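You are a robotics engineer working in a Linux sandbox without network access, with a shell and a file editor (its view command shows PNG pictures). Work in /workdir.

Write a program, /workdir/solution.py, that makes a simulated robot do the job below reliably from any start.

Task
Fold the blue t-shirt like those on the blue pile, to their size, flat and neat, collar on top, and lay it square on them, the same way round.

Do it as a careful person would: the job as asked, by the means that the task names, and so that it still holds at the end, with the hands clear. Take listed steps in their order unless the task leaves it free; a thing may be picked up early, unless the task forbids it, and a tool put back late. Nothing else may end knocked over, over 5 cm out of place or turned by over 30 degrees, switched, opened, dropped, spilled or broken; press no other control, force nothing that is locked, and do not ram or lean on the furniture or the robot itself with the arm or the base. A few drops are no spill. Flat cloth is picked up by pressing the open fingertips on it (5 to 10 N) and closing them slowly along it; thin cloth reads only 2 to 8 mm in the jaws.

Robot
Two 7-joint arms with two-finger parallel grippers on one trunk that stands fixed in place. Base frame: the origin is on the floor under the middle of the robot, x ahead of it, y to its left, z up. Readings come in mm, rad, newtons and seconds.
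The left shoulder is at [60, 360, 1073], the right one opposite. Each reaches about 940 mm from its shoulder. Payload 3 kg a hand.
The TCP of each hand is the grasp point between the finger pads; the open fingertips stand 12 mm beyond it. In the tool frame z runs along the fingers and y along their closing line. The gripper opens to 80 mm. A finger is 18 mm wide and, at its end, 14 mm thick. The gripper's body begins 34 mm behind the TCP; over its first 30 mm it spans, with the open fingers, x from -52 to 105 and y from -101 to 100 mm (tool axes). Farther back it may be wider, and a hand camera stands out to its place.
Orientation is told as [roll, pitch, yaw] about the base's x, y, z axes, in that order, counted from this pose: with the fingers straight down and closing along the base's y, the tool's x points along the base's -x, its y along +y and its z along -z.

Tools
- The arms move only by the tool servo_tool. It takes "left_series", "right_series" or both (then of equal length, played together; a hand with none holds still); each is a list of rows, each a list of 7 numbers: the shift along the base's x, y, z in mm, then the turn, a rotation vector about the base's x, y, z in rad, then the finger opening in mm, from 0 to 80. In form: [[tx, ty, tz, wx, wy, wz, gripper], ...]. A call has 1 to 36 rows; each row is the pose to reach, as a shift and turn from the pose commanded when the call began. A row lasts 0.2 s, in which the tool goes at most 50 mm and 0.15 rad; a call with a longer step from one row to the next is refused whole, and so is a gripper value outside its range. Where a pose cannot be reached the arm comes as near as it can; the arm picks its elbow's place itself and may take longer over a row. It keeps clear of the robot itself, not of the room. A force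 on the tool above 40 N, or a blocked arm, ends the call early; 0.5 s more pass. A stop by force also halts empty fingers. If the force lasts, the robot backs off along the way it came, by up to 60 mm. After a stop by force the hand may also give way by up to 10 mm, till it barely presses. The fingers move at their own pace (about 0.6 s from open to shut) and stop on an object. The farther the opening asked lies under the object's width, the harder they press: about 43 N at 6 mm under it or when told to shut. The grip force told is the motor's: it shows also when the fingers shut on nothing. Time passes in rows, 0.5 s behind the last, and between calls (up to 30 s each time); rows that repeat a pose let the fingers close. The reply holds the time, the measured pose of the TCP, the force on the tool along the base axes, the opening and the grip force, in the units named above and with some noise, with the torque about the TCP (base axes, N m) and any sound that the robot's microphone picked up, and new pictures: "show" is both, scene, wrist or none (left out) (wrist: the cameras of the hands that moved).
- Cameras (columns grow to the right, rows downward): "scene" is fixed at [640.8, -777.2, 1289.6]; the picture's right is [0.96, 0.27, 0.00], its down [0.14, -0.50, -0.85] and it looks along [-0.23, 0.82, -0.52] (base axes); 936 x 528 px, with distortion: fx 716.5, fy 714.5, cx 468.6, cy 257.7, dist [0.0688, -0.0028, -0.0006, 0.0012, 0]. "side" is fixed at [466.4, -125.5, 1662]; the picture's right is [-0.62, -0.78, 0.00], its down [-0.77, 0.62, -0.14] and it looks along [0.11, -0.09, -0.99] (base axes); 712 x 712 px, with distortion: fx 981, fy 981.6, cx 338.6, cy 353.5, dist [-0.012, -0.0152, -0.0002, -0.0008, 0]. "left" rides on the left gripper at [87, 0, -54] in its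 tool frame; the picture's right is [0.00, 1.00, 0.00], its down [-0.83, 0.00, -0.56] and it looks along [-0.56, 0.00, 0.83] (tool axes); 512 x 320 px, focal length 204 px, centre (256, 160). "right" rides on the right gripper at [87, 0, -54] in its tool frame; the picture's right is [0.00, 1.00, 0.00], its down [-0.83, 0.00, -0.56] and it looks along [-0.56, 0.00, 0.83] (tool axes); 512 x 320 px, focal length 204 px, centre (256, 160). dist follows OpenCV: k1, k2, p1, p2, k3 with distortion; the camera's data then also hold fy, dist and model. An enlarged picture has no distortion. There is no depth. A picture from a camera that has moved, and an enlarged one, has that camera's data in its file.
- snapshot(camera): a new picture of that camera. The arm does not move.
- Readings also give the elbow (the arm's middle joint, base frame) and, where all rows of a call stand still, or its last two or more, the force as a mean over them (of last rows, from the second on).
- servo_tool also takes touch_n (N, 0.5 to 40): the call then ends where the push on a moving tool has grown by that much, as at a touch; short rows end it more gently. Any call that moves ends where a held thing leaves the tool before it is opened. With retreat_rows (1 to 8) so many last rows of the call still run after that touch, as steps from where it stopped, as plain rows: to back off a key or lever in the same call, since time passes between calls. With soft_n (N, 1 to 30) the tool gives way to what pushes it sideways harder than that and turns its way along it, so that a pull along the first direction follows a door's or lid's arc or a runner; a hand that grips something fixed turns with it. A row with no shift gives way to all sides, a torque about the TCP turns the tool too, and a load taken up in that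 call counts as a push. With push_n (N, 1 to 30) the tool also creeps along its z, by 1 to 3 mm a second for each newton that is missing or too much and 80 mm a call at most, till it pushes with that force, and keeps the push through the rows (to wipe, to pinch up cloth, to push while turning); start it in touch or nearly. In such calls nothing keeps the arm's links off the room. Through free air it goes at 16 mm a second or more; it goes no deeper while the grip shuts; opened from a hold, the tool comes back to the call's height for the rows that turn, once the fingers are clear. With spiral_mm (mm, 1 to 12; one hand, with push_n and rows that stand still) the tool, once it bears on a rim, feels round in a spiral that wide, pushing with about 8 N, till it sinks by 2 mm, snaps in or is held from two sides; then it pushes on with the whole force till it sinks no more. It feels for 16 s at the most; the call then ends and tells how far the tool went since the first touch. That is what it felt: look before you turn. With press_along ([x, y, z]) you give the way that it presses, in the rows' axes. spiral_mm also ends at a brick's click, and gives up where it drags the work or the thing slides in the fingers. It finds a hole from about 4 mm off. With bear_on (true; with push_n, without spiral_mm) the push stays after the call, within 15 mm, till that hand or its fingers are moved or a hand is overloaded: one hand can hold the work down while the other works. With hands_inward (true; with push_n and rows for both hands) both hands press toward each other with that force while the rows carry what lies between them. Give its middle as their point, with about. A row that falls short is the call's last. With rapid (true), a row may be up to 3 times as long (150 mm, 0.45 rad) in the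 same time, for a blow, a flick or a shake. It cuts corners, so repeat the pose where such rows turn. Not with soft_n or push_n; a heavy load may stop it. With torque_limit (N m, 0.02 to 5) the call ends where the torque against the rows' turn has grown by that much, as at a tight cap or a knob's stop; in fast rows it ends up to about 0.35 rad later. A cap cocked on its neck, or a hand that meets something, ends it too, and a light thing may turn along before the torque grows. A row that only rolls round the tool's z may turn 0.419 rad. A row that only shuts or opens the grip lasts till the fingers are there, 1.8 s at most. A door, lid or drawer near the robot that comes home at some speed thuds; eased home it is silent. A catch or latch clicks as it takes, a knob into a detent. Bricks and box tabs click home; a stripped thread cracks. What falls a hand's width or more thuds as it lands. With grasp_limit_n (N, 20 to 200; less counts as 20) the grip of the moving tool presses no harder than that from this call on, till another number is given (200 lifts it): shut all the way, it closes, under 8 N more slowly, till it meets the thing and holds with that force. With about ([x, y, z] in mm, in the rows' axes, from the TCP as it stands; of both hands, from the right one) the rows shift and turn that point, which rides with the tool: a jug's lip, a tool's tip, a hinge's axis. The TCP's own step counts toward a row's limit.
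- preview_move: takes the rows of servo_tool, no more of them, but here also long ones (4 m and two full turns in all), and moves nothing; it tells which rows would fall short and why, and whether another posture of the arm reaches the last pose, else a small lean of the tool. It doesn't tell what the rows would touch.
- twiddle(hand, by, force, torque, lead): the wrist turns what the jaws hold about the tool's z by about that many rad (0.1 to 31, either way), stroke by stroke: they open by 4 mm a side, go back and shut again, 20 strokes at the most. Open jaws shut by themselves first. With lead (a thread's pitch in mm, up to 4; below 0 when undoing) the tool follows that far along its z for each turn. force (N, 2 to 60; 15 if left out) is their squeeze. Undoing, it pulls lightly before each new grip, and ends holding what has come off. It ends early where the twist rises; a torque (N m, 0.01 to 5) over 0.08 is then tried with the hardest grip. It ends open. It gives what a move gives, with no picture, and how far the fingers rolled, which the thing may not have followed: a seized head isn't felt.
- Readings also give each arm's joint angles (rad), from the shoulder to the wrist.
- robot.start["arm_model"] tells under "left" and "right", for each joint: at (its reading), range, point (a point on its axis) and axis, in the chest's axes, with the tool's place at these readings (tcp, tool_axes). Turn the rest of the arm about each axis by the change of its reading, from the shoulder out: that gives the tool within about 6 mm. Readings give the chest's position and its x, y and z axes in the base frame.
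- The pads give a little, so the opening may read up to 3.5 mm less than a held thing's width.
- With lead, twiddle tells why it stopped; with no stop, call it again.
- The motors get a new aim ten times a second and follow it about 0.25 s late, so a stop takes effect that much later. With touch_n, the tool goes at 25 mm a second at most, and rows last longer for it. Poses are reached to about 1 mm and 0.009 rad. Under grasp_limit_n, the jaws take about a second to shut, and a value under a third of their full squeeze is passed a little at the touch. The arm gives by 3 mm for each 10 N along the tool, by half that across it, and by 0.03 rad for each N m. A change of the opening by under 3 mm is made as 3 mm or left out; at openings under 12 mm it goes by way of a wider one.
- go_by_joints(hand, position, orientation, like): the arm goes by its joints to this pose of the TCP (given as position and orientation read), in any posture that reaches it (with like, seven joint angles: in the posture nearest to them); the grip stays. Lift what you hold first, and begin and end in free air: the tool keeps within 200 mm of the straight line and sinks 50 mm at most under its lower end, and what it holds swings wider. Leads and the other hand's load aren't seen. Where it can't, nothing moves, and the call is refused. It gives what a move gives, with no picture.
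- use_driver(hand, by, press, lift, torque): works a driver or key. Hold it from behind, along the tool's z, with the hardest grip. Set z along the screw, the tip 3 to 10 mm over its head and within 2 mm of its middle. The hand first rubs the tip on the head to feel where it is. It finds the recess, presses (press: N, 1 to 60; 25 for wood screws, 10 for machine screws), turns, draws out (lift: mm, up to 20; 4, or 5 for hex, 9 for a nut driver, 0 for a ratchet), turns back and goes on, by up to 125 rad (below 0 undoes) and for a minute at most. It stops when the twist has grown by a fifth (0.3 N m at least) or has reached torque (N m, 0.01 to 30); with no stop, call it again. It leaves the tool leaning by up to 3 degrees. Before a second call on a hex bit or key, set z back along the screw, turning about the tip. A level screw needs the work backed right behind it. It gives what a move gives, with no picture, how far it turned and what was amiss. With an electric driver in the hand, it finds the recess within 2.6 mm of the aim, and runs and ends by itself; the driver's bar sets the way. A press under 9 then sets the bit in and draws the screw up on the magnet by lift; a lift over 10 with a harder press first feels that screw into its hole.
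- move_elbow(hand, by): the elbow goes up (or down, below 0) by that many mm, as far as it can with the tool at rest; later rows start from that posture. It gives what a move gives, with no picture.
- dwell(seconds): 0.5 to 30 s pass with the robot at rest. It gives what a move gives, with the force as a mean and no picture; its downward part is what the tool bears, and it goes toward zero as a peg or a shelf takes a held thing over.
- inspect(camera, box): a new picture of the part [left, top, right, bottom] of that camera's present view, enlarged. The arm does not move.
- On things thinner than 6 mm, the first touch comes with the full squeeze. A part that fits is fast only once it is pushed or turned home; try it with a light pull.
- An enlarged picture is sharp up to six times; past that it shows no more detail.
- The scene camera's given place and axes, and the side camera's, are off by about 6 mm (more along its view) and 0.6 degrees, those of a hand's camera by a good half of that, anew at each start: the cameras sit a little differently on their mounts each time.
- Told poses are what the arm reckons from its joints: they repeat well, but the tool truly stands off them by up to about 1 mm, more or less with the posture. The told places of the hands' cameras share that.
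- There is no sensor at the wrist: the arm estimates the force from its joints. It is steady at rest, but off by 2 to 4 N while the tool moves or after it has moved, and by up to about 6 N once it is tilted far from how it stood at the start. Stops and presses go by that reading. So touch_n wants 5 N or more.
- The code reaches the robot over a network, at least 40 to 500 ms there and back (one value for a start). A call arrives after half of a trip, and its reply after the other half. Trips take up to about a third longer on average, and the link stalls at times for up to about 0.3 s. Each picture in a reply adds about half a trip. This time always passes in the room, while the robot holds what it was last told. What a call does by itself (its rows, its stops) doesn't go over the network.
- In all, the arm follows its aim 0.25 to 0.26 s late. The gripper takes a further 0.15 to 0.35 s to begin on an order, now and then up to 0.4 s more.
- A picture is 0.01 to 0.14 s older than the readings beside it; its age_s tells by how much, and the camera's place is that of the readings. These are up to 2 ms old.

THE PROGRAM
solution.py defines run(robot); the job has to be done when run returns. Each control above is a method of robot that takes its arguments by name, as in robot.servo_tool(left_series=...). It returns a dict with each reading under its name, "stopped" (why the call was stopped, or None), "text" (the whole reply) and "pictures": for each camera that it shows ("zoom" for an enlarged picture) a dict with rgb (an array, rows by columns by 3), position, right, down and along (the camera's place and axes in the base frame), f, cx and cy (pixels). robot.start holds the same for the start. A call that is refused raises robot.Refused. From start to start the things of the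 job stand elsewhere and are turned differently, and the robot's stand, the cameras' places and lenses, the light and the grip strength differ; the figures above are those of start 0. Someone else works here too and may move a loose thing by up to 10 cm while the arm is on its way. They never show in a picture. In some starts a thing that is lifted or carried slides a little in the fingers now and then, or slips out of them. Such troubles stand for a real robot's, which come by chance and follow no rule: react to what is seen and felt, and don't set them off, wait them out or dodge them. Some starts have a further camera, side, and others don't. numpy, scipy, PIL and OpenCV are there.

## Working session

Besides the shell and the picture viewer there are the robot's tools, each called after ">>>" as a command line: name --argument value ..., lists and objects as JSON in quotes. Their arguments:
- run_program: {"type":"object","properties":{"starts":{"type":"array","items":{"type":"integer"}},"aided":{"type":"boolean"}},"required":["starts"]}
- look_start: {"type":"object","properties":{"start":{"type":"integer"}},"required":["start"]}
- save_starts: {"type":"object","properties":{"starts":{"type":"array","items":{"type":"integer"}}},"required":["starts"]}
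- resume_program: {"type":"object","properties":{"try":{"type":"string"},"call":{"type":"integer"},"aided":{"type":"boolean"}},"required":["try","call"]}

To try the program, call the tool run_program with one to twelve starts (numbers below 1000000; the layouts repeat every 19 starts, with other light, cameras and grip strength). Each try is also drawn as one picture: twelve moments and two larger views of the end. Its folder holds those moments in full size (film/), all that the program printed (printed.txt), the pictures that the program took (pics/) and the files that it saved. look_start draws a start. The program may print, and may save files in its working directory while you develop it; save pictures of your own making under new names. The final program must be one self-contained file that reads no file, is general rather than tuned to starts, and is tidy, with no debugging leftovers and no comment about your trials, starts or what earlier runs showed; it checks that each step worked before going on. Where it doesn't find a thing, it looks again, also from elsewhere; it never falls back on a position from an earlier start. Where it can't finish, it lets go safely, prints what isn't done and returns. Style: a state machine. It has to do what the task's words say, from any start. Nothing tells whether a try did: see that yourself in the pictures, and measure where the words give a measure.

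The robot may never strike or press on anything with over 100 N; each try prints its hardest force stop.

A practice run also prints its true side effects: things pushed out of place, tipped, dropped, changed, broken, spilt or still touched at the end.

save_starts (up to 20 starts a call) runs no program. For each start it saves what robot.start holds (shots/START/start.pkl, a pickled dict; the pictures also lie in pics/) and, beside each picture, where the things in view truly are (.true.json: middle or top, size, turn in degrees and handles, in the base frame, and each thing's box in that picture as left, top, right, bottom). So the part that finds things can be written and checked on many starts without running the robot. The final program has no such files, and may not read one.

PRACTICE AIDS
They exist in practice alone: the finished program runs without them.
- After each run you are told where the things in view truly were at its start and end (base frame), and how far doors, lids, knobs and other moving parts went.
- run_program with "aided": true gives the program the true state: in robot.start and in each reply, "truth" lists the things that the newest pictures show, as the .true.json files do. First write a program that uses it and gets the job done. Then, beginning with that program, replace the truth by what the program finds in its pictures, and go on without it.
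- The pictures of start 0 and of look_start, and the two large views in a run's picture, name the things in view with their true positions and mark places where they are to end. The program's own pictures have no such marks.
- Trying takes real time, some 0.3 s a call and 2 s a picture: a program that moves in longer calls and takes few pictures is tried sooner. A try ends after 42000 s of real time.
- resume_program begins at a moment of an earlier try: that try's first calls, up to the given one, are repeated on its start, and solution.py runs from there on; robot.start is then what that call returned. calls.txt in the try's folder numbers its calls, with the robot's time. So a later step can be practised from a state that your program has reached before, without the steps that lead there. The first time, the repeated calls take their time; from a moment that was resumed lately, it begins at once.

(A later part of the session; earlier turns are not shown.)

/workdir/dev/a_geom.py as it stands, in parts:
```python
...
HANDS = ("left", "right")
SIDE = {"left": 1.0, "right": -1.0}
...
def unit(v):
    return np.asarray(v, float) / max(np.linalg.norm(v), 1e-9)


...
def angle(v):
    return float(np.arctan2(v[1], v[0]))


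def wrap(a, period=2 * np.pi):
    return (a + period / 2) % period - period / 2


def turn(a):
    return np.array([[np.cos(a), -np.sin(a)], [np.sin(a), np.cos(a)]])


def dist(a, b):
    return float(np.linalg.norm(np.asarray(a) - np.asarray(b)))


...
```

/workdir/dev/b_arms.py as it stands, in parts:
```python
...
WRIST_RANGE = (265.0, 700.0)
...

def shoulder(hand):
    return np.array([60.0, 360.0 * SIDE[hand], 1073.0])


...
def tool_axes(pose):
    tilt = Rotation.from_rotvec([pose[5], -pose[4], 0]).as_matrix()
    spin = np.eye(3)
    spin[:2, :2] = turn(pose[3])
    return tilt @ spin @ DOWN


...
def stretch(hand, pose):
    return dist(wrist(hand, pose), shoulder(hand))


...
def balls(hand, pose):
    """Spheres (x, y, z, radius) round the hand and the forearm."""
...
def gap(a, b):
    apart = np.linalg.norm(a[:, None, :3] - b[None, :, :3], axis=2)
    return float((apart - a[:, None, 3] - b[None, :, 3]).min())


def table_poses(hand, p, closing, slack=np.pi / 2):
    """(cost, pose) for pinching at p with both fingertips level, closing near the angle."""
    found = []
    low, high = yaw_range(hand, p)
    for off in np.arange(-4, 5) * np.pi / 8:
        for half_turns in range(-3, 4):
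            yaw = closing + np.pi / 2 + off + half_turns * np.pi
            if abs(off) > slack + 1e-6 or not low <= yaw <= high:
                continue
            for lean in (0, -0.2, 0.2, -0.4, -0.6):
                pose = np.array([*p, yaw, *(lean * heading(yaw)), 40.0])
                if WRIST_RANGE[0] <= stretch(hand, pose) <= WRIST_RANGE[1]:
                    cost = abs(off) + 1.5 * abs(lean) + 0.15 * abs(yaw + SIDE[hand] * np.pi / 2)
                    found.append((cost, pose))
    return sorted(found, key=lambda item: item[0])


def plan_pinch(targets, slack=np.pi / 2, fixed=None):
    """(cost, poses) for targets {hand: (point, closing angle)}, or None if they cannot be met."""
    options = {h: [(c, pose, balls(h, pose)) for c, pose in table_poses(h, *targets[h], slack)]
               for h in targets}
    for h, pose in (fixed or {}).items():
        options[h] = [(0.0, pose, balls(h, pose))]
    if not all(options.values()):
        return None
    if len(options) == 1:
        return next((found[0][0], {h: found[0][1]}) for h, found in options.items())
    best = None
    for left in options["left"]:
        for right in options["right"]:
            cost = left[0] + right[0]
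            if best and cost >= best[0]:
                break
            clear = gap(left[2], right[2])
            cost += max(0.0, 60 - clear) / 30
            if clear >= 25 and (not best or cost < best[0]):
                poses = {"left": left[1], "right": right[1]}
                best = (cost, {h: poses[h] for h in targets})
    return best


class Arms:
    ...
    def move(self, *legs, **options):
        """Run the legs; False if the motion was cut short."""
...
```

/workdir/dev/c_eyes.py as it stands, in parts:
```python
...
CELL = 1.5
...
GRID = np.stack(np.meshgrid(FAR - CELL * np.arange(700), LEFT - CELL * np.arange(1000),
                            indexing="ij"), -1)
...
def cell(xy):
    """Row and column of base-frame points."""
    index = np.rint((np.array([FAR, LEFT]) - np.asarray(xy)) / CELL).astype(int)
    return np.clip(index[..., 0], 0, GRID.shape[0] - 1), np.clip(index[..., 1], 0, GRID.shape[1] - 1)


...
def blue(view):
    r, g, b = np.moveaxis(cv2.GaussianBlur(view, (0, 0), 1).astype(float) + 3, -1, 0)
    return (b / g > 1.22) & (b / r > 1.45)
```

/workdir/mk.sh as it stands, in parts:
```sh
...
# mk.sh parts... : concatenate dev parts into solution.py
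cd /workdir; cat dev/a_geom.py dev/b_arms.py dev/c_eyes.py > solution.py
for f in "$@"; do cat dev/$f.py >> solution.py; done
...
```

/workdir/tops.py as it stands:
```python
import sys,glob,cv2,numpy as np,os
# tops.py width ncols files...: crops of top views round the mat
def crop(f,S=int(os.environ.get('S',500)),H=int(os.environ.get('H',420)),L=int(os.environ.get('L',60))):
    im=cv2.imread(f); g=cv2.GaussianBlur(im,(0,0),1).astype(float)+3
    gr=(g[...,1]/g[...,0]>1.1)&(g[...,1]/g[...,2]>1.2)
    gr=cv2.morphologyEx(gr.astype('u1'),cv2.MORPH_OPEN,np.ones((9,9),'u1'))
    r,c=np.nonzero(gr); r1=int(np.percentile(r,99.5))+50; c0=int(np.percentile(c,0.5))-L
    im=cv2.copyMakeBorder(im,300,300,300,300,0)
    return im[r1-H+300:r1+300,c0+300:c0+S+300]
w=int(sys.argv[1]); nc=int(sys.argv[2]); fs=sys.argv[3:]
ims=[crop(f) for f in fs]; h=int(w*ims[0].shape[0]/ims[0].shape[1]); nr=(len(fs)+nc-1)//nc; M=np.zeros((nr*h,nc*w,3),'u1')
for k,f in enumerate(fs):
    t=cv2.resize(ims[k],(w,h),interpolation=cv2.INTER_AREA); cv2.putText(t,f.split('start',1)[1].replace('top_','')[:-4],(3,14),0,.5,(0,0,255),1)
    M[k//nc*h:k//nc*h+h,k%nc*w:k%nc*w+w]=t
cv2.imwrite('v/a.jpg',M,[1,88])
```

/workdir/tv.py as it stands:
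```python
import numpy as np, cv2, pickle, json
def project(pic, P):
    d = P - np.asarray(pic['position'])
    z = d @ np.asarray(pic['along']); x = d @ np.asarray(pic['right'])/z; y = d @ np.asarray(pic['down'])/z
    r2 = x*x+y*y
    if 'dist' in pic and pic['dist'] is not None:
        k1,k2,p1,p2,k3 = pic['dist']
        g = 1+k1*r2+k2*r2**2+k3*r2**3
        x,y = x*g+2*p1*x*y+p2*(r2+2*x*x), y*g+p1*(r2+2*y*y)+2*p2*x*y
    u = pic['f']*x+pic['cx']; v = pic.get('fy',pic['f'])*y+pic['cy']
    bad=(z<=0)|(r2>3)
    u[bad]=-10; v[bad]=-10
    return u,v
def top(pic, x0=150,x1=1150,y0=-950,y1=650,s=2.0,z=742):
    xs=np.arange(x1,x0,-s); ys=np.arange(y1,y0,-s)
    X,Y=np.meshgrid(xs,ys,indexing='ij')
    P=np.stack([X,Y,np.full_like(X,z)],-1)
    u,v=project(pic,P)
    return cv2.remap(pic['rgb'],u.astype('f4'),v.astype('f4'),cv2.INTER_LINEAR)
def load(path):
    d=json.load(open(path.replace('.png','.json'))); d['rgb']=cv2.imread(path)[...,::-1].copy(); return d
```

View /workdir/v/a.jpg

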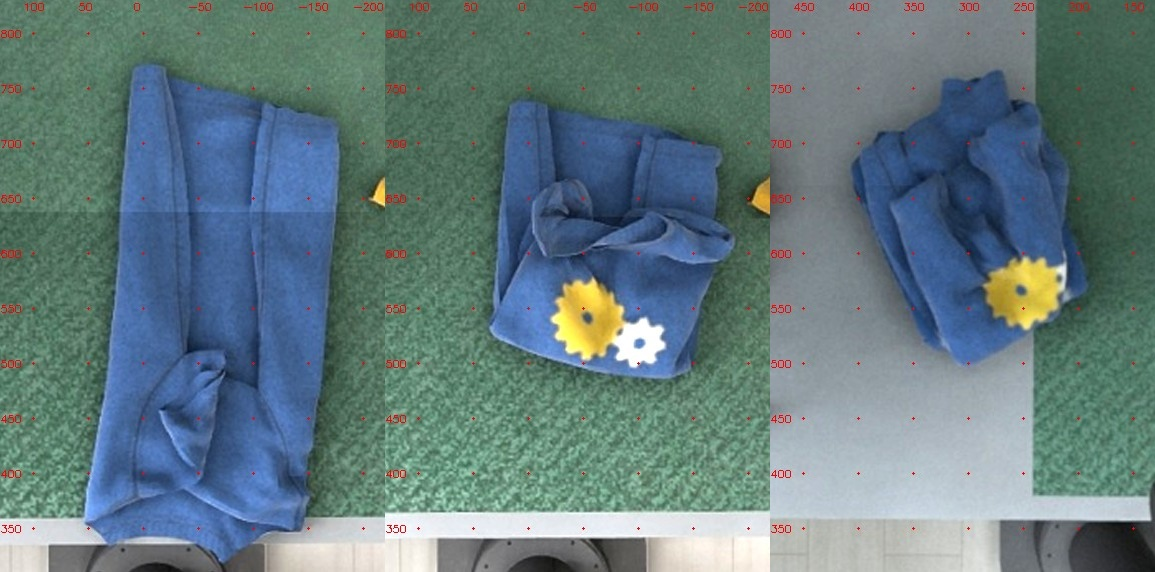

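View /workdir/runs/011_start9/film.png

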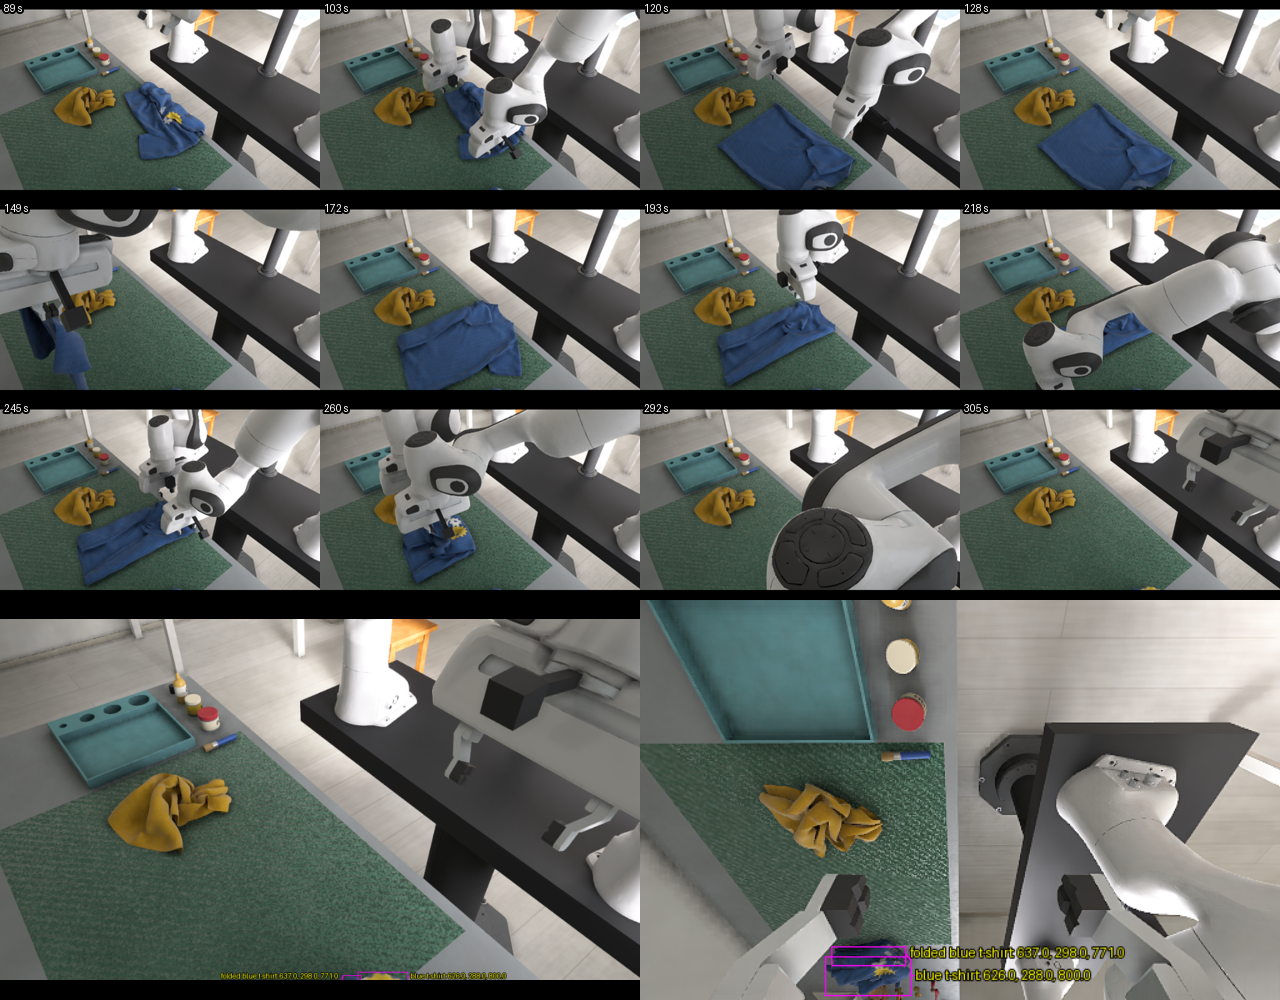

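```bash
cd /workdir
cat > dev/d_shirt.py <<'E'
# ---------------------------------------------------------------- the shirt
# Shirt coordinates: along, from the collar's tips to the hem, and across.

HALF_OUTLINE = np.array([[16, 0], [12, 32], [0, 52], [17, 66], [40, 131], [104, 246], [180, 196],
                         [168, 163], [427, 165]], float)
OUTLINE = np.vstack([HALF_OUTLINE, (HALF_OUTLINE * [1, -1])[:0:-1]])


def resample(loop, spacing):
    """Evenly spaced points round a closed line, with their outward normals."""
    loop = np.asarray(loop, float)
    ahead = np.roll(loop, -1, 0)
    if np.sum(loop[:, 0] * ahead[:, 1] - loop[:, 1] * ahead[:, 0]) < 0:
        loop = loop[::-1]
    closed = np.vstack([loop, loop[:1]])
    run = np.r_[0, np.cumsum(np.linalg.norm(np.diff(closed, axis=0), axis=1))]
    marks = np.linspace(0, run[-1], max(8, int(run[-1] / spacing)), endpoint=False)
    points = np.stack([np.interp(marks, run, closed[:, k]) for k in (0, 1)], 1)
    tangent = ndi.gaussian_filter1d(points, 4.0 / spacing, axis=0, order=1, mode="wrap")
    normals = tangent[:, ::-1] * [1, -1]
    return points, normals / np.maximum(np.linalg.norm(normals, axis=1, keepdims=True), 1e-9)


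EDGE, EDGE_NORMALS = resample(OUTLINE, 5.0)


def edge_near(point, radius):
    return np.linalg.norm(EDGE - point, axis=1) < radius


PARTS = {("neck", 0): edge_near([10, 0], 85)}
for _side in (1, -1):
    PARTS["sleeve", _side] = edge_near([145, 200 * _side], 78)
    PARTS["shoulder", _side] = edge_near([40, 131 * _side], 50)
    PARTS["hem", _side] = edge_near([427, 165 * _side], 70)
PART_WEIGHT = {"neck": 1.0, "sleeve": 2.0, "shoulder": 0.3, "hem": 0.7}


class Patch:
    """A piece of cloth in a view from above."""

    def __init__(self, mask):
        self.mask = mask
        self.points = GRID[mask]
        self.centre = self.points.mean(0)
        self.area = mask.sum() * CELL ** 2
        rim = max(cv2.findContours(mask.astype("u1"), cv2.RETR_EXTERNAL, cv2.CHAIN_APPROX_NONE)[0],
                  key=len)[:, 0]
        self.edge, self.normals = resample(GRID[rim[:, 1], rim[:, 0]], 3.0)
        self.tree = cKDTree(np.c_[self.edge, 12 * self.normals])

    def covers(self, xy):
        return self.mask[cell(xy)]

    def inward(self, tip, radius=35):
        return unit(self.points[np.linalg.norm(self.points - tip, axis=1) < radius].mean(0) - tip)

    def corners(self):
        """(sharpness, point) of the outline's outward corners, sharpest first."""
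        before, after = np.roll(self.edge, 10, 0) - self.edge, np.roll(self.edge, -10, 0) - self.edge
        bend = -np.sum((before + after) * self.normals, 1) / 60
        peaks = (bend == ndi.maximum_filter1d(bend, 13, mode="wrap")) & (bend > 0.35)
        return sorted(zip(bend[peaks], self.edge[peaks]), key=lambda item: -item[0])


class Layout:
    """The flat shirt's outline set on a patch, and how well each part of it shows there."""

    def __init__(self, patch, origin, direction):
        self.origin, self.direction = origin, direction
        for limit in (18, 14, 11, 9, 9):
            apart, index = self.pair_up(patch)
            near = apart < limit
            if near.sum() < 10:
                break
            mine, normals = self.place(EDGE[near]), patch.normals[index[near]]
            middle = mine.mean(0)
            lever = np.sum((mine - middle) @ turn(np.pi / 2).T * normals, 1) / 100
            terms = np.c_[normals, lever]
            miss = np.sum((patch.edge[index[near]] - mine) * normals, 1)
            step = np.linalg.solve(terms.T @ terms + 0.5 * np.eye(3), terms.T @ miss)
            self.origin = middle + step[:2] + turn(step[2] / 100) @ (self.origin - middle)
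            self.direction += step[2] / 100
        fit = np.clip((15 - self.pair_up(patch)[0]) / 8, 0, 1)
        self.shown = {part: float(fit[where].mean()) for part, where in PARTS.items()}
        self.traced = float(fit.mean())
        area = np.zeros(patch.mask.shape, "u1")
        cv2.fillPoly(area, [np.stack(cell(self.place(OUTLINE))[::-1], 1)], 1)
        self.overlap = float((patch.mask & (area > 0)).sum() / (patch.mask | (area > 0)).sum())
        self.inside = float(area[patch.mask].mean())
        self.score = (sum(PART_WEIGHT[part[0]] * max(0.0, shown - 0.5) * 2
                          for part, shown in self.shown.items()) + 2 * self.traced + self.inside)

    def place(self, points):
        return self.origin + np.asarray(points, float) @ turn(self.direction).T

    def own(self, points):
        return (np.asarray(points, float) - self.origin) @ turn(self.direction)

    def pair_up(self, patch):
        normals = EDGE_NORMALS @ turn(self.direction).T
        return patch.tree.query(np.c_[self.place(EDGE), 12 * normals])


def find_layouts(patch):
    """Ways in which the flat outline matches the patch's edge, best first."""
    weight = 0.3 + sum(PART_WEIGHT[part[0]] * where for part, where in PARTS.items())
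    seen = np.arctan2(patch.normals[:, 1], patch.normals[:, 0])
    own = np.arctan2(EDGE_NORMALS[:, 1], EDGE_NORMALS[:, 0])
    pivot, bins = np.array([180.0, 0.0]), np.arange(-480, 481, 8.0)
    directions = np.radians(np.arange(0, 360, 4))
    votes = []
    for direction in directions:
        i, j = np.nonzero(np.abs(wrap(seen[:, None] - own[None] - direction)) < 0.3)
        spots = patch.edge[i] - (EDGE[j] - pivot) @ turn(direction).T - patch.centre
        votes.append(ndi.gaussian_filter(np.histogram2d(*spots.T, [bins, bins], weights=weight[j])[0], 0.7))
    votes = np.array(votes)
    peaks = np.argwhere(votes == ndi.maximum_filter(votes, (5, 7, 7), mode="wrap"))
    peaks = peaks[np.argsort(-votes[tuple(peaks.T)])[:60]]
    layouts = [Layout(patch, patch.centre + bins[[i, j]] + 4 - turn(directions[k]) @ pivot, directions[k])
               for k, i, j in peaks]
    return sorted(layouts, key=lambda layout: -layout.score)


E
cat > tmatch.py <<'E'
import sys,time
for f in ('a_geom','b_arms','c_eyes','d_shirt'): exec(open('dev/%s.py'%f).read())
out=[]
for f in sys.argv[1:]:
    im=cv2.imread(f)
    if im.shape[0]==667: im=cv2.copyMakeBorder(im,33,0,67,66,0)
    b=ndi.binary_fill_holes(ndi.binary_opening(blue(im[...,::-1]),iterations=2)); lab,n=ndi.label(b)
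    cs=[(GRID[lab==k][:,1].mean(),k) for k in range(1,n+1) if (lab==k).sum()>8000]
    P=Patch(lab==min(cs)[1]); t=time.time(); Ls=find_layouts(P); t=time.time()-t
    im=cv2.convertScaleAbs(im,alpha=1.4)
    L=Ls[0]; L2=next(l for l in Ls if dist(l.origin,L.origin)>40)
    for l,c in((L2,(0,200,255)),(L,(0,0,255))): cv2.polylines(im,[np.stack(cell(l.place(OUTLINE))[::-1],1)],True,c,1,cv2.LINE_AA)
    for s,p in P.corners(): cv2.circle(im,tuple(map(int,cell(p)[::-1])),3,(255,255,255),-1)
    r,c=cell(P.centre); im=cv2.copyMakeBorder(im,200,200,200,200,0)[r:r+400,c:c+400].copy()
    for k,s in enumerate((f.split('start')[1][:-4],'%.2f vs %.2f iou %.2f %.1fs'%(L.score,L2.score,L.overlap,t),' '.join('%s%.1f'%(p[0][:2],v) for p,v in L.shown.items()))): cv2.putText(im,s,(3,14+15*k),0,.45,(0,255,255),1)
    out.append(cv2.resize(im,(330,330),interpolation=cv2.INTER_AREA))
while len(out)%4: out.append(out[0]*0)
cv2.imwrite('v/a.jpg',np.vstack([np.hstack(out[i:i+4]) for i in range(0,len(out),4)]),[1,88])
E
python3 tmatch.py runs/007_start*/top_04*.jpg runs/010*/top*.jpg runs/007_start{8,18}/top_01*
```

```text
(no output)
```

View /workdir/v/a.jpg

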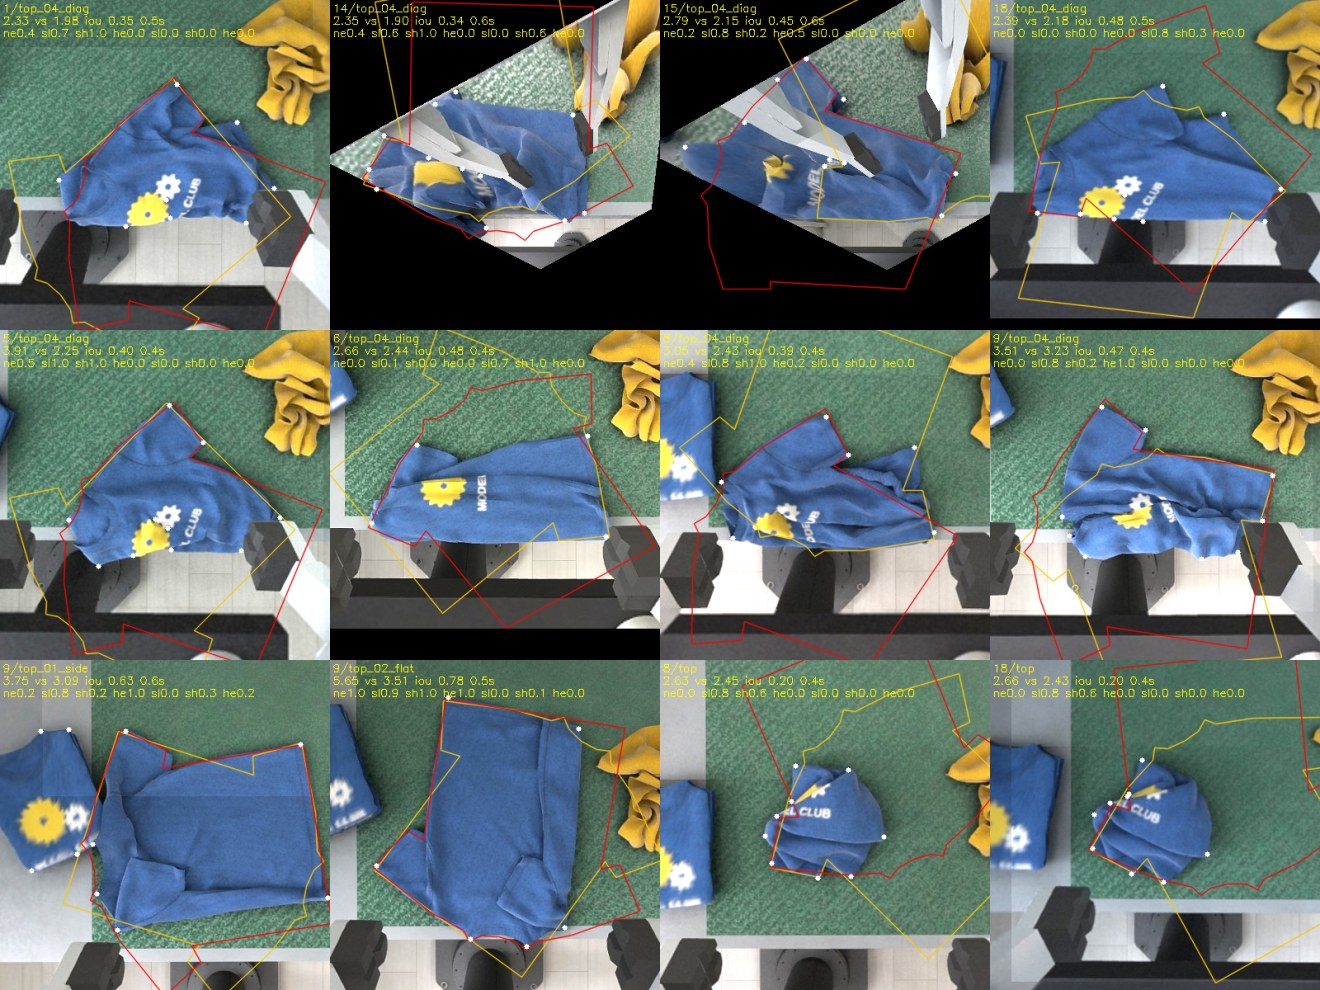

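```bash
cd /workdir && H=260 python3 tops.py 330 4 runs/007_start*/top_02* runs/007_start*/top_03*; for d in runs/007_start*; do echo $d $(grep pinched $d/log.txt | head -3 | sed -E 's/.*\| L \[[^]]*\] ([0-9.]+).*R \[([^]]*)\] ([0-9.]+).*/L\1 R\3/') $(grep truth $d/log.txt | sed -n 3p | cut -c9-110); done
```

```text
runs/007_start1 L80.0 R8.2 L80.0 R4.0 L7.5 R4.0 [[432, -364, 742], [426, -424, 875], [515, -286, 741], [322, -131, 741], [477, -99, 742]] 0.39 904.0
runs/007_start14 L79.9 R4.7 L79.9 R3.6 L3.2 R3.2 [[282, -237, 800], [368, -209, 768], [436, 58, 744], [267, -40, 741], [334, 59, 743]] 0.31 900.0
runs/007_start15 L80.0 R5.1 L80.0 R3.7 L6.4 R3.5 [[286, -250, 742], [361, -238, 826], [405, 22, 743], [248, 16, 741], [300, 60, 742]] 0.27 907.0
runs/007_start18 L80.1 R6.8 L80.1 R3.4 L3.1 R3.1 [[324, -174, 742], [399, -261, 881], [456, -85, 741], [337, -20, 741], [419, 77, 742]] 0.37 900.0
runs/007_start5 L79.9 R3.8 L79.9 R3.8 L2.9 R3.6 [[430, -375, 745], [431, -417, 896], [479, -253, 741], [313, -94, 740], [522, -80, 745]] 0.46 902.0
runs/007_start6 L79.9 R4.0 L79.9 R4.0 L4.6 R3.3 [[366, -314, 857], [449, -297, 753], [311, -76, 741], [297, -38, 748], [421, 9, 755]] 0.37 911.0
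runs/007_start8 L80.1 R7.0 L80.1 R3.1 L5.2 R3.1 [[423, -359, 869], [445, -331, 861], [518, -70, 751], [385, -150, 741], [456, -6, 750]] 0.3 903.0
runs/007_start9 L79.9 R7.6 L79.9 R8.6 L3.2 R5.0 [[412, -258, 858], [494, -241, 778], [353, -37, 741], [361, 31, 743], [483, 94, 743]] 0.28 904.0
```

View /workdir/v/a.jpg

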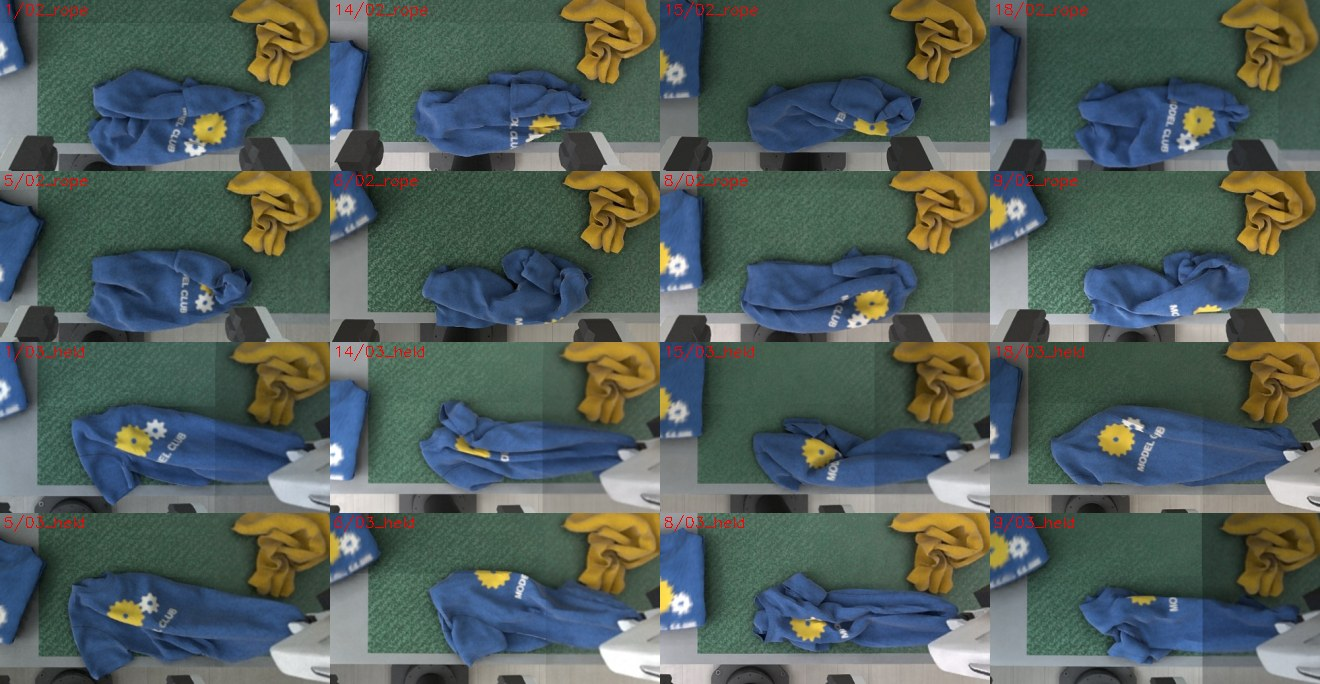

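```bash
cd /workdir && python3 - <<'E'
s=open('dev/b_arms.py').read()
# obstacles in pinch planning
s=s.replace('''def table_poses(hand, p, closing, slack=np.pi / 2):
    """(cost, pose) for pinching at p with both fingertips level, closing near the angle."""
''','''def table_poses(hand, p, closing, slack, heights):
    """(cost, pose) for pinching at p with both fingertips level, closing near the angle."""
''')
s=s.replace('''                if WRIST_RANGE[0] <= stretch(hand, pose) <= WRIST_RANGE[1]:
                    cost = abs(off) + 1.5 * abs(lean) + 0.15 * abs(yaw + SIDE[hand] * np.pi / 2)
                    found.append((cost, pose))
''','''                if not WRIST_RANGE[0] <= stretch(hand, pose) <= WRIST_RANGE[1]:
                    continue
                body = pose[:3] + UNDERSIDE @ tool_axes(pose).T
                cost = abs(off) + 1.5 * abs(lean) + 0.15 * abs(yaw + SIDE[hand] * np.pi / 2)
                found.append((cost + max(0.0, np.max(heights(body) - body[:, 2])) / 10, pose))
''')
s=s.replace("def plan_pinch(targets, slack=np.pi / 2, fixed=None):","def plan_pinch(targets, slack, heights, fixed=None):")
s=s.replace("for c, pose in table_poses(h, *targets[h], slack)]\n               for h in targets}","\n                   for c, pose in table_poses(h, *targets[h], slack, heights)] for h in targets}").replace("balls(h, pose)) \n","balls(h, pose))\n")
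s=s.replace('''

def shoulder(hand):''','''UNDERSIDE = np.array([[x, y, -34] for x in (-35, 35) for y in (-100, -50, 0, 50, 100)]
                     + [[-52, 0, -34], [105, 0, -34]], float)


def shoulder(hand):''')
s=s.rstrip('\n')+'''

    def clearance(self, legs):
        """The least gap between the two arms on the way through the legs."""
        rows = self.rows(legs)
        count = len(next(iter(rows.values())))
        return min(gap(*(balls(h, rows[h][k] if h in rows else self.pose[h]) for h in HANDS))
                   for k in range(count))

    def travel(self, goals, level):
        """Bring empty hands to their poses above the level, in an order that keeps them apart."""
        rise = {h: {"z": max(self.pose[h][2], level)} for h in goals}
        to = {h: aim_at(goals[h]) for h in goals}
        aside = {h: aim_at(parked(h)) for h in goals}
        orders = [[to], [{h: to[h]} for h in goals], [{h: to[h]} for h in reversed(goals)],
                  [aside, to], [{h: aside[h]} for h in goals] + [to],
                  [{h: aside[h]} for h in reversed(goals)] + [to]]
        gaps = []
        for order in orders:
            gaps.append(self.clearance([rise, *order]))
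            if gaps[-1] >= 20:
                break
        arrived = self.move(rise, *orders[int(np.argmax(gaps))])
        for hand in goals:
            self.raise_elbow(hand)
        return arrived

    def raise_elbow(self, hand):
        """Bring back an elbow that has wandered from above the arm."""
        if dist(self.now[hand + "_elbow"], balls(hand, self.pose[hand])[-1, :3]) > 110:
            try:
                self.now = self.robot.move_elbow(hand=hand, by=300)
            except self.robot.Refused:
                pass


def aim_at(pose):
    return {"p": pose[:3], "yaw": pose[3], "lean": pose[4:6], "grip": pose[6]}


def parked(hand):
    return np.array([440.0, 600.0 * SIDE[hand], 1170.0, -SIDE[hand] * np.pi * 0.6, 0.0, 0.0, 80.0])


'''
open('dev/b_arms.py','w').write(s)
E
cat > dev/c_eyes.py <<'E'
# ---------------------------------------------------------------- pictures
# Pictures are redrawn as seen from straight above: rows run toward the robot,
# columns to its right.

CELL = 1.5
FAR, LEFT = 1150.0, 600.0
GRID = np.stack(np.meshgrid(FAR - CELL * np.arange(700), LEFT - CELL * np.arange(1000),
                            indexing="ij"), -1)
ZOOMS = ([128, 0, 384, 160], [128, 80, 384, 240])
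FINGERS_ROW = 240


def cell(xy):
    """Row and column of base-frame points."""
    index = np.rint((np.array([FAR, LEFT]) - np.asarray(xy)[..., :2]) / CELL).astype(int)
    return (np.clip(index[..., 0], 0, GRID.shape[0] - 1),
            np.clip(index[..., 1], 0, GRID.shape[1] - 1))


def filled(outline):
    area = np.zeros(GRID.shape[:2], "u1")
    cv2.fillPoly(area, [np.stack(cell(outline)[::-1], 1)], 1)
    return area > 0


def grown(mask, by):
    return cv2.distanceTransform((~mask).astype("u1"), cv2.DIST_L2, 5) * CELL <= by


def blobs(mask, least):
    """Connected parts of at least that area, largest first."""
    labels, _ = ndi.label(ndi.binary_opening(mask, iterations=2))
    areas = np.bincount(labels.ravel()) * CELL ** 2
    return [labels == k for k in np.argsort(-areas) if k and areas[k] >= least]


def sample(picture, points):
    """The picture's colours at a grid of points in the room; black where it does not see them."""
    ray = points - np.asarray(picture["position"])
    depth = np.maximum(ray @ np.asarray(picture["along"]), 1e-3)
    u = picture["f"] * (ray @ np.asarray(picture["right"])) / depth + picture["cx"] - 0.5
    v = picture["f"] * (ray @ np.asarray(picture["down"])) / depth + picture["cy"] - 0.5
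    height, width = picture["rgb"].shape[:2]
    colours = cv2.remap(picture["rgb"], u.astype("f4"), v.astype("f4"), cv2.INTER_LINEAR)
    return colours * ((u >= 0) & (u <= width - 1) & (v >= 0) & (v <= height - 1))[..., None]


def level_of(pictures, region, levels):
    """The height at which two pictures agree best over a grid of places."""
    def detail(picture, z):
        grey = sample(picture, np.dstack([region, np.full(region.shape[:2], z)])).mean(2)
        seen = ndi.binary_erosion(grey > 0, iterations=6)
        return np.tanh((ndi.gaussian_filter(grey, 1) - ndi.gaussian_filter(grey, 3)) / 3) * seen

    def agreement(z):
        a, b = (detail(picture, z) for picture in pictures)
        both = (a != 0) & (b != 0)
        return np.sum(a * b) / np.sqrt(np.sum(a[both] ** 2) * np.sum(b[both] ** 2) + 1)

    rough = max(levels, key=agreement)
    return float(max(rough + np.arange(-4.0, 4.5), key=agreement))


class View:
    """Pictures of one camera pose, redrawn on the level plane at height z."""

    def __init__(self, pictures, z):
        self.z, self.eye = z, np.asarray(pictures[0]["position"])
        points = np.dstack([GRID, np.full(GRID.shape[:2], z)])
        self.rgb = np.zeros(points.shape, np.uint8)
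        for picture in pictures:
            colours = sample(picture, points)
            seen = colours.any(2)
            self.rgb[seen] = colours[seen]
        self.seen = ndi.binary_erosion(self.rgb.any(2), iterations=3)
        r, g, b = np.moveaxis(cv2.GaussianBlur(self.rgb, (0, 0), 1).astype(float) + 3, -1, 0)
        self.light = (r + g + b) / 3
        self.blue = (b / g > 1.22) & (b / r > 1.45)
        self.green = (g / r > 1.15) & (g / b > 1.04)
        self.yellow = (r / b > 1.7) & (g / b > 1.4)
        self.grey = np.maximum.reduce([r, g, b]) < 1.3 * np.minimum.reduce([r, g, b])

    def shown_at(self, xy, z):
        """Where points at height z appear in this view."""
        return self.eye[:2] + (xy - self.eye[:2]) * (self.eye[2] - self.z) / (self.eye[2] - z)

    def with_print(self, cloth):
        """A blue mask together with the yellow and white print in it."""
        between = ~grown(~grown(cloth, 45), 45)
        white = self.grey & (self.light > 1.9 * np.median(self.light[cloth]))
        ink = grown(between & (self.yellow | white), 4) & between
        return blobs(ndi.binary_fill_holes(cloth | ink), 0)[0]


E
cat > /tmp/t.py <<'E'
import sys,time,glob
for f in ('a_geom','b_arms','c_eyes','d_shirt'): exec(open('dev/%s.py'%f).read())
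import tv,pickle
out=[]
for s in range(19):
    S=pickle.load(open(f'shots/{s}/start.pkl','rb')); P=[S['pictures'][h] for h in HANDS]
    row=[]
    for p in P:
        p=dict(p); p['rgb']=p['rgb'][:240]; v=View([p],742.)
        f=cv2.GaussianBlur(v.rgb,(0,0),1).astype(float)+3
        def st(m,a,b): 
            m=ndi.binary_erosion(m,iterations=4); q=f[m][:,a]/f[m][:,b]
            return '%.2f/%.2f'%(np.percentile(q,2),np.median(q)) if m.sum()>200 else '    -    '
        row.append(' '.join([st(v.blue,2,1),st(v.blue,2,0),'G',st(v.green,1,0),st(v.green,1,2),'Y',st(v.yellow,0,2),st(v.yellow,0,1)]))
    print(s,' | '.join(row))
E
python3 /tmp/t.py
```

```text
0 1.37/1.51 1.74/2.19 G 1.17/1.25 1.07/1.10 Y 1.82/2.64 1.11/1.12 | 1.37/1.51 1.77/2.21 G 1.20/1.31 1.07/1.13 Y 1.95/2.74 1.10/1.24
1 1.47/1.58 2.07/2.48 G 1.22/1.34 1.06/1.10 Y 1.89/2.84 1.10/1.22 | 1.36/1.49 1.73/2.20 G 1.22/1.34 1.09/1.14 Y 1.98/3.17 1.20/1.26
2 1.55/1.70 2.13/2.65 G     -         -     Y 1.86/2.52 1.09/1.10 | 1.43/1.56 1.88/2.32 G 1.25/1.38 1.05/1.09 Y 1.91/2.98 1.11/1.24
3 1.37/1.51 1.81/2.31 G 1.17/1.28 1.11/1.15 Y 1.85/3.02 1.12/1.22 | 1.36/1.49 1.68/2.14 G 1.19/1.30 1.10/1.16 Y 2.02/3.40 1.24/1.30
4 1.34/1.48 1.67/2.09 G 1.17/1.28 1.12/1.16 Y 1.87/2.97 1.15/1.25 | 1.35/1.47 1.66/2.07 G 1.18/1.27 1.11/1.17 Y 2.07/3.42 1.25/1.33
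5 1.44/1.49 2.15/2.40 G 1.19/1.32 1.12/1.17 Y 1.75/1.83 1.18/1.25 | 1.36/1.47 1.80/2.17 G 1.22/1.33 1.10/1.15 Y 1.95/3.15 1.12/1.25
6 1.39/1.51 1.84/2.35 G 1.17/1.27 1.12/1.16 Y 1.81/3.28 1.14/1.16 | 1.31/1.43 1.65/2.09 G 1.18/1.30 1.14/1.20 Y 2.21/3.80 1.24/1.30
7 1.40/1.52 1.79/2.17 G 1.17/1.25 1.09/1.13 Y 1.93/3.02 1.17/1.19 | 1.34/1.47 1.57/1.98 G 1.17/1.25 1.11/1.16 Y 2.16/3.31 1.19/1.35
8 1.40/1.54 1.79/2.33 G 1.18/1.28 1.11/1.14 Y     -         -     | 1.38/1.48 1.78/2.10 G 1.19/1.29 1.12/1.17 Y 2.19/3.46 1.26/1.32
9 1.39/1.52 1.83/2.30 G 1.17/1.27 1.08/1.12 Y 1.81/3.00 1.11/1.13 | 1.35/1.47 1.73/2.15 G 1.21/1.32 1.14/1.19 Y 2.20/3.74 1.25/1.32
10 1.36/1.50 1.67/2.15 G 1.17/1.25 1.14/1.17 Y 1.87/3.10 1.18/1.20 | 1.40/1.53 1.86/2.33 G 1.27/1.37 1.07/1.11 Y 1.98/2.96 1.08/1.21
11 1.29/1.41 1.60/2.00 G 1.18/1.27 1.19/1.24 Y 1.86/2.11 1.19/1.30 | 1.29/1.38 1.58/1.90 G 1.18/1.25 1.05/1.23 Y 1.87/3.23 1.17/1.33
12 1.46/1.56 1.88/2.27 G 1.17/1.25 1.06/1.09 Y 2.06/3.05 1.15/1.16 | 1.36/1.51 1.61/2.09 G 1.18/1.28 1.07/1.12 Y 1.97/3.22 1.18/1.31
13 1.44/1.58 1.80/2.32 G 1.17/1.28 1.06/1.10 Y 2.21/3.09 1.17/1.17 | 1.41/1.57 1.78/2.31 G 1.21/1.33 1.06/1.10 Y 1.93/3.14 1.22/1.27
14 1.36/1.50 1.72/2.20 G 1.17/1.26 1.11/1.15 Y     -         -     | 1.37/1.47 1.76/2.11 G 1.23/1.33 1.12/1.17 Y 2.11/3.56 1.23/1.31
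15 1.35/1.49 1.69/2.25 G 1.17/1.25 1.11/1.15 Y 1.82/3.08 1.16/1.18 | 1.38/1.48 1.84/2.22 G 1.25/1.37 1.14/1.19 Y 2.13/3.89 1.23/1.31
16 1.36/1.49 1.65/2.11 G 1.17/1.25 1.14/1.17 Y 1.95/3.26 1.20/1.22 | 1.34/1.43 1.62/1.91 G 1.17/1.24 1.16/1.20 Y 1.98/3.32 1.21/1.36
17 1.37/1.49 1.72/2.12 G 1.17/1.22 1.12/1.15 Y 1.83/2.70 1.17/1.20 | 1.30/1.42 1.56/1.94 G 1.17/1.27 1.13/1.19 Y 2.01/3.34 1.23/1.31
18 1.38/1.49 1.82/2.29 G 1.18/1.27 1.15/1.20 Y 1.83/2.07 1.17/1.29 |     -         -     G 1.28/1.40 1.08/1.13 Y 2.06/3.55 1.20/1.26
```

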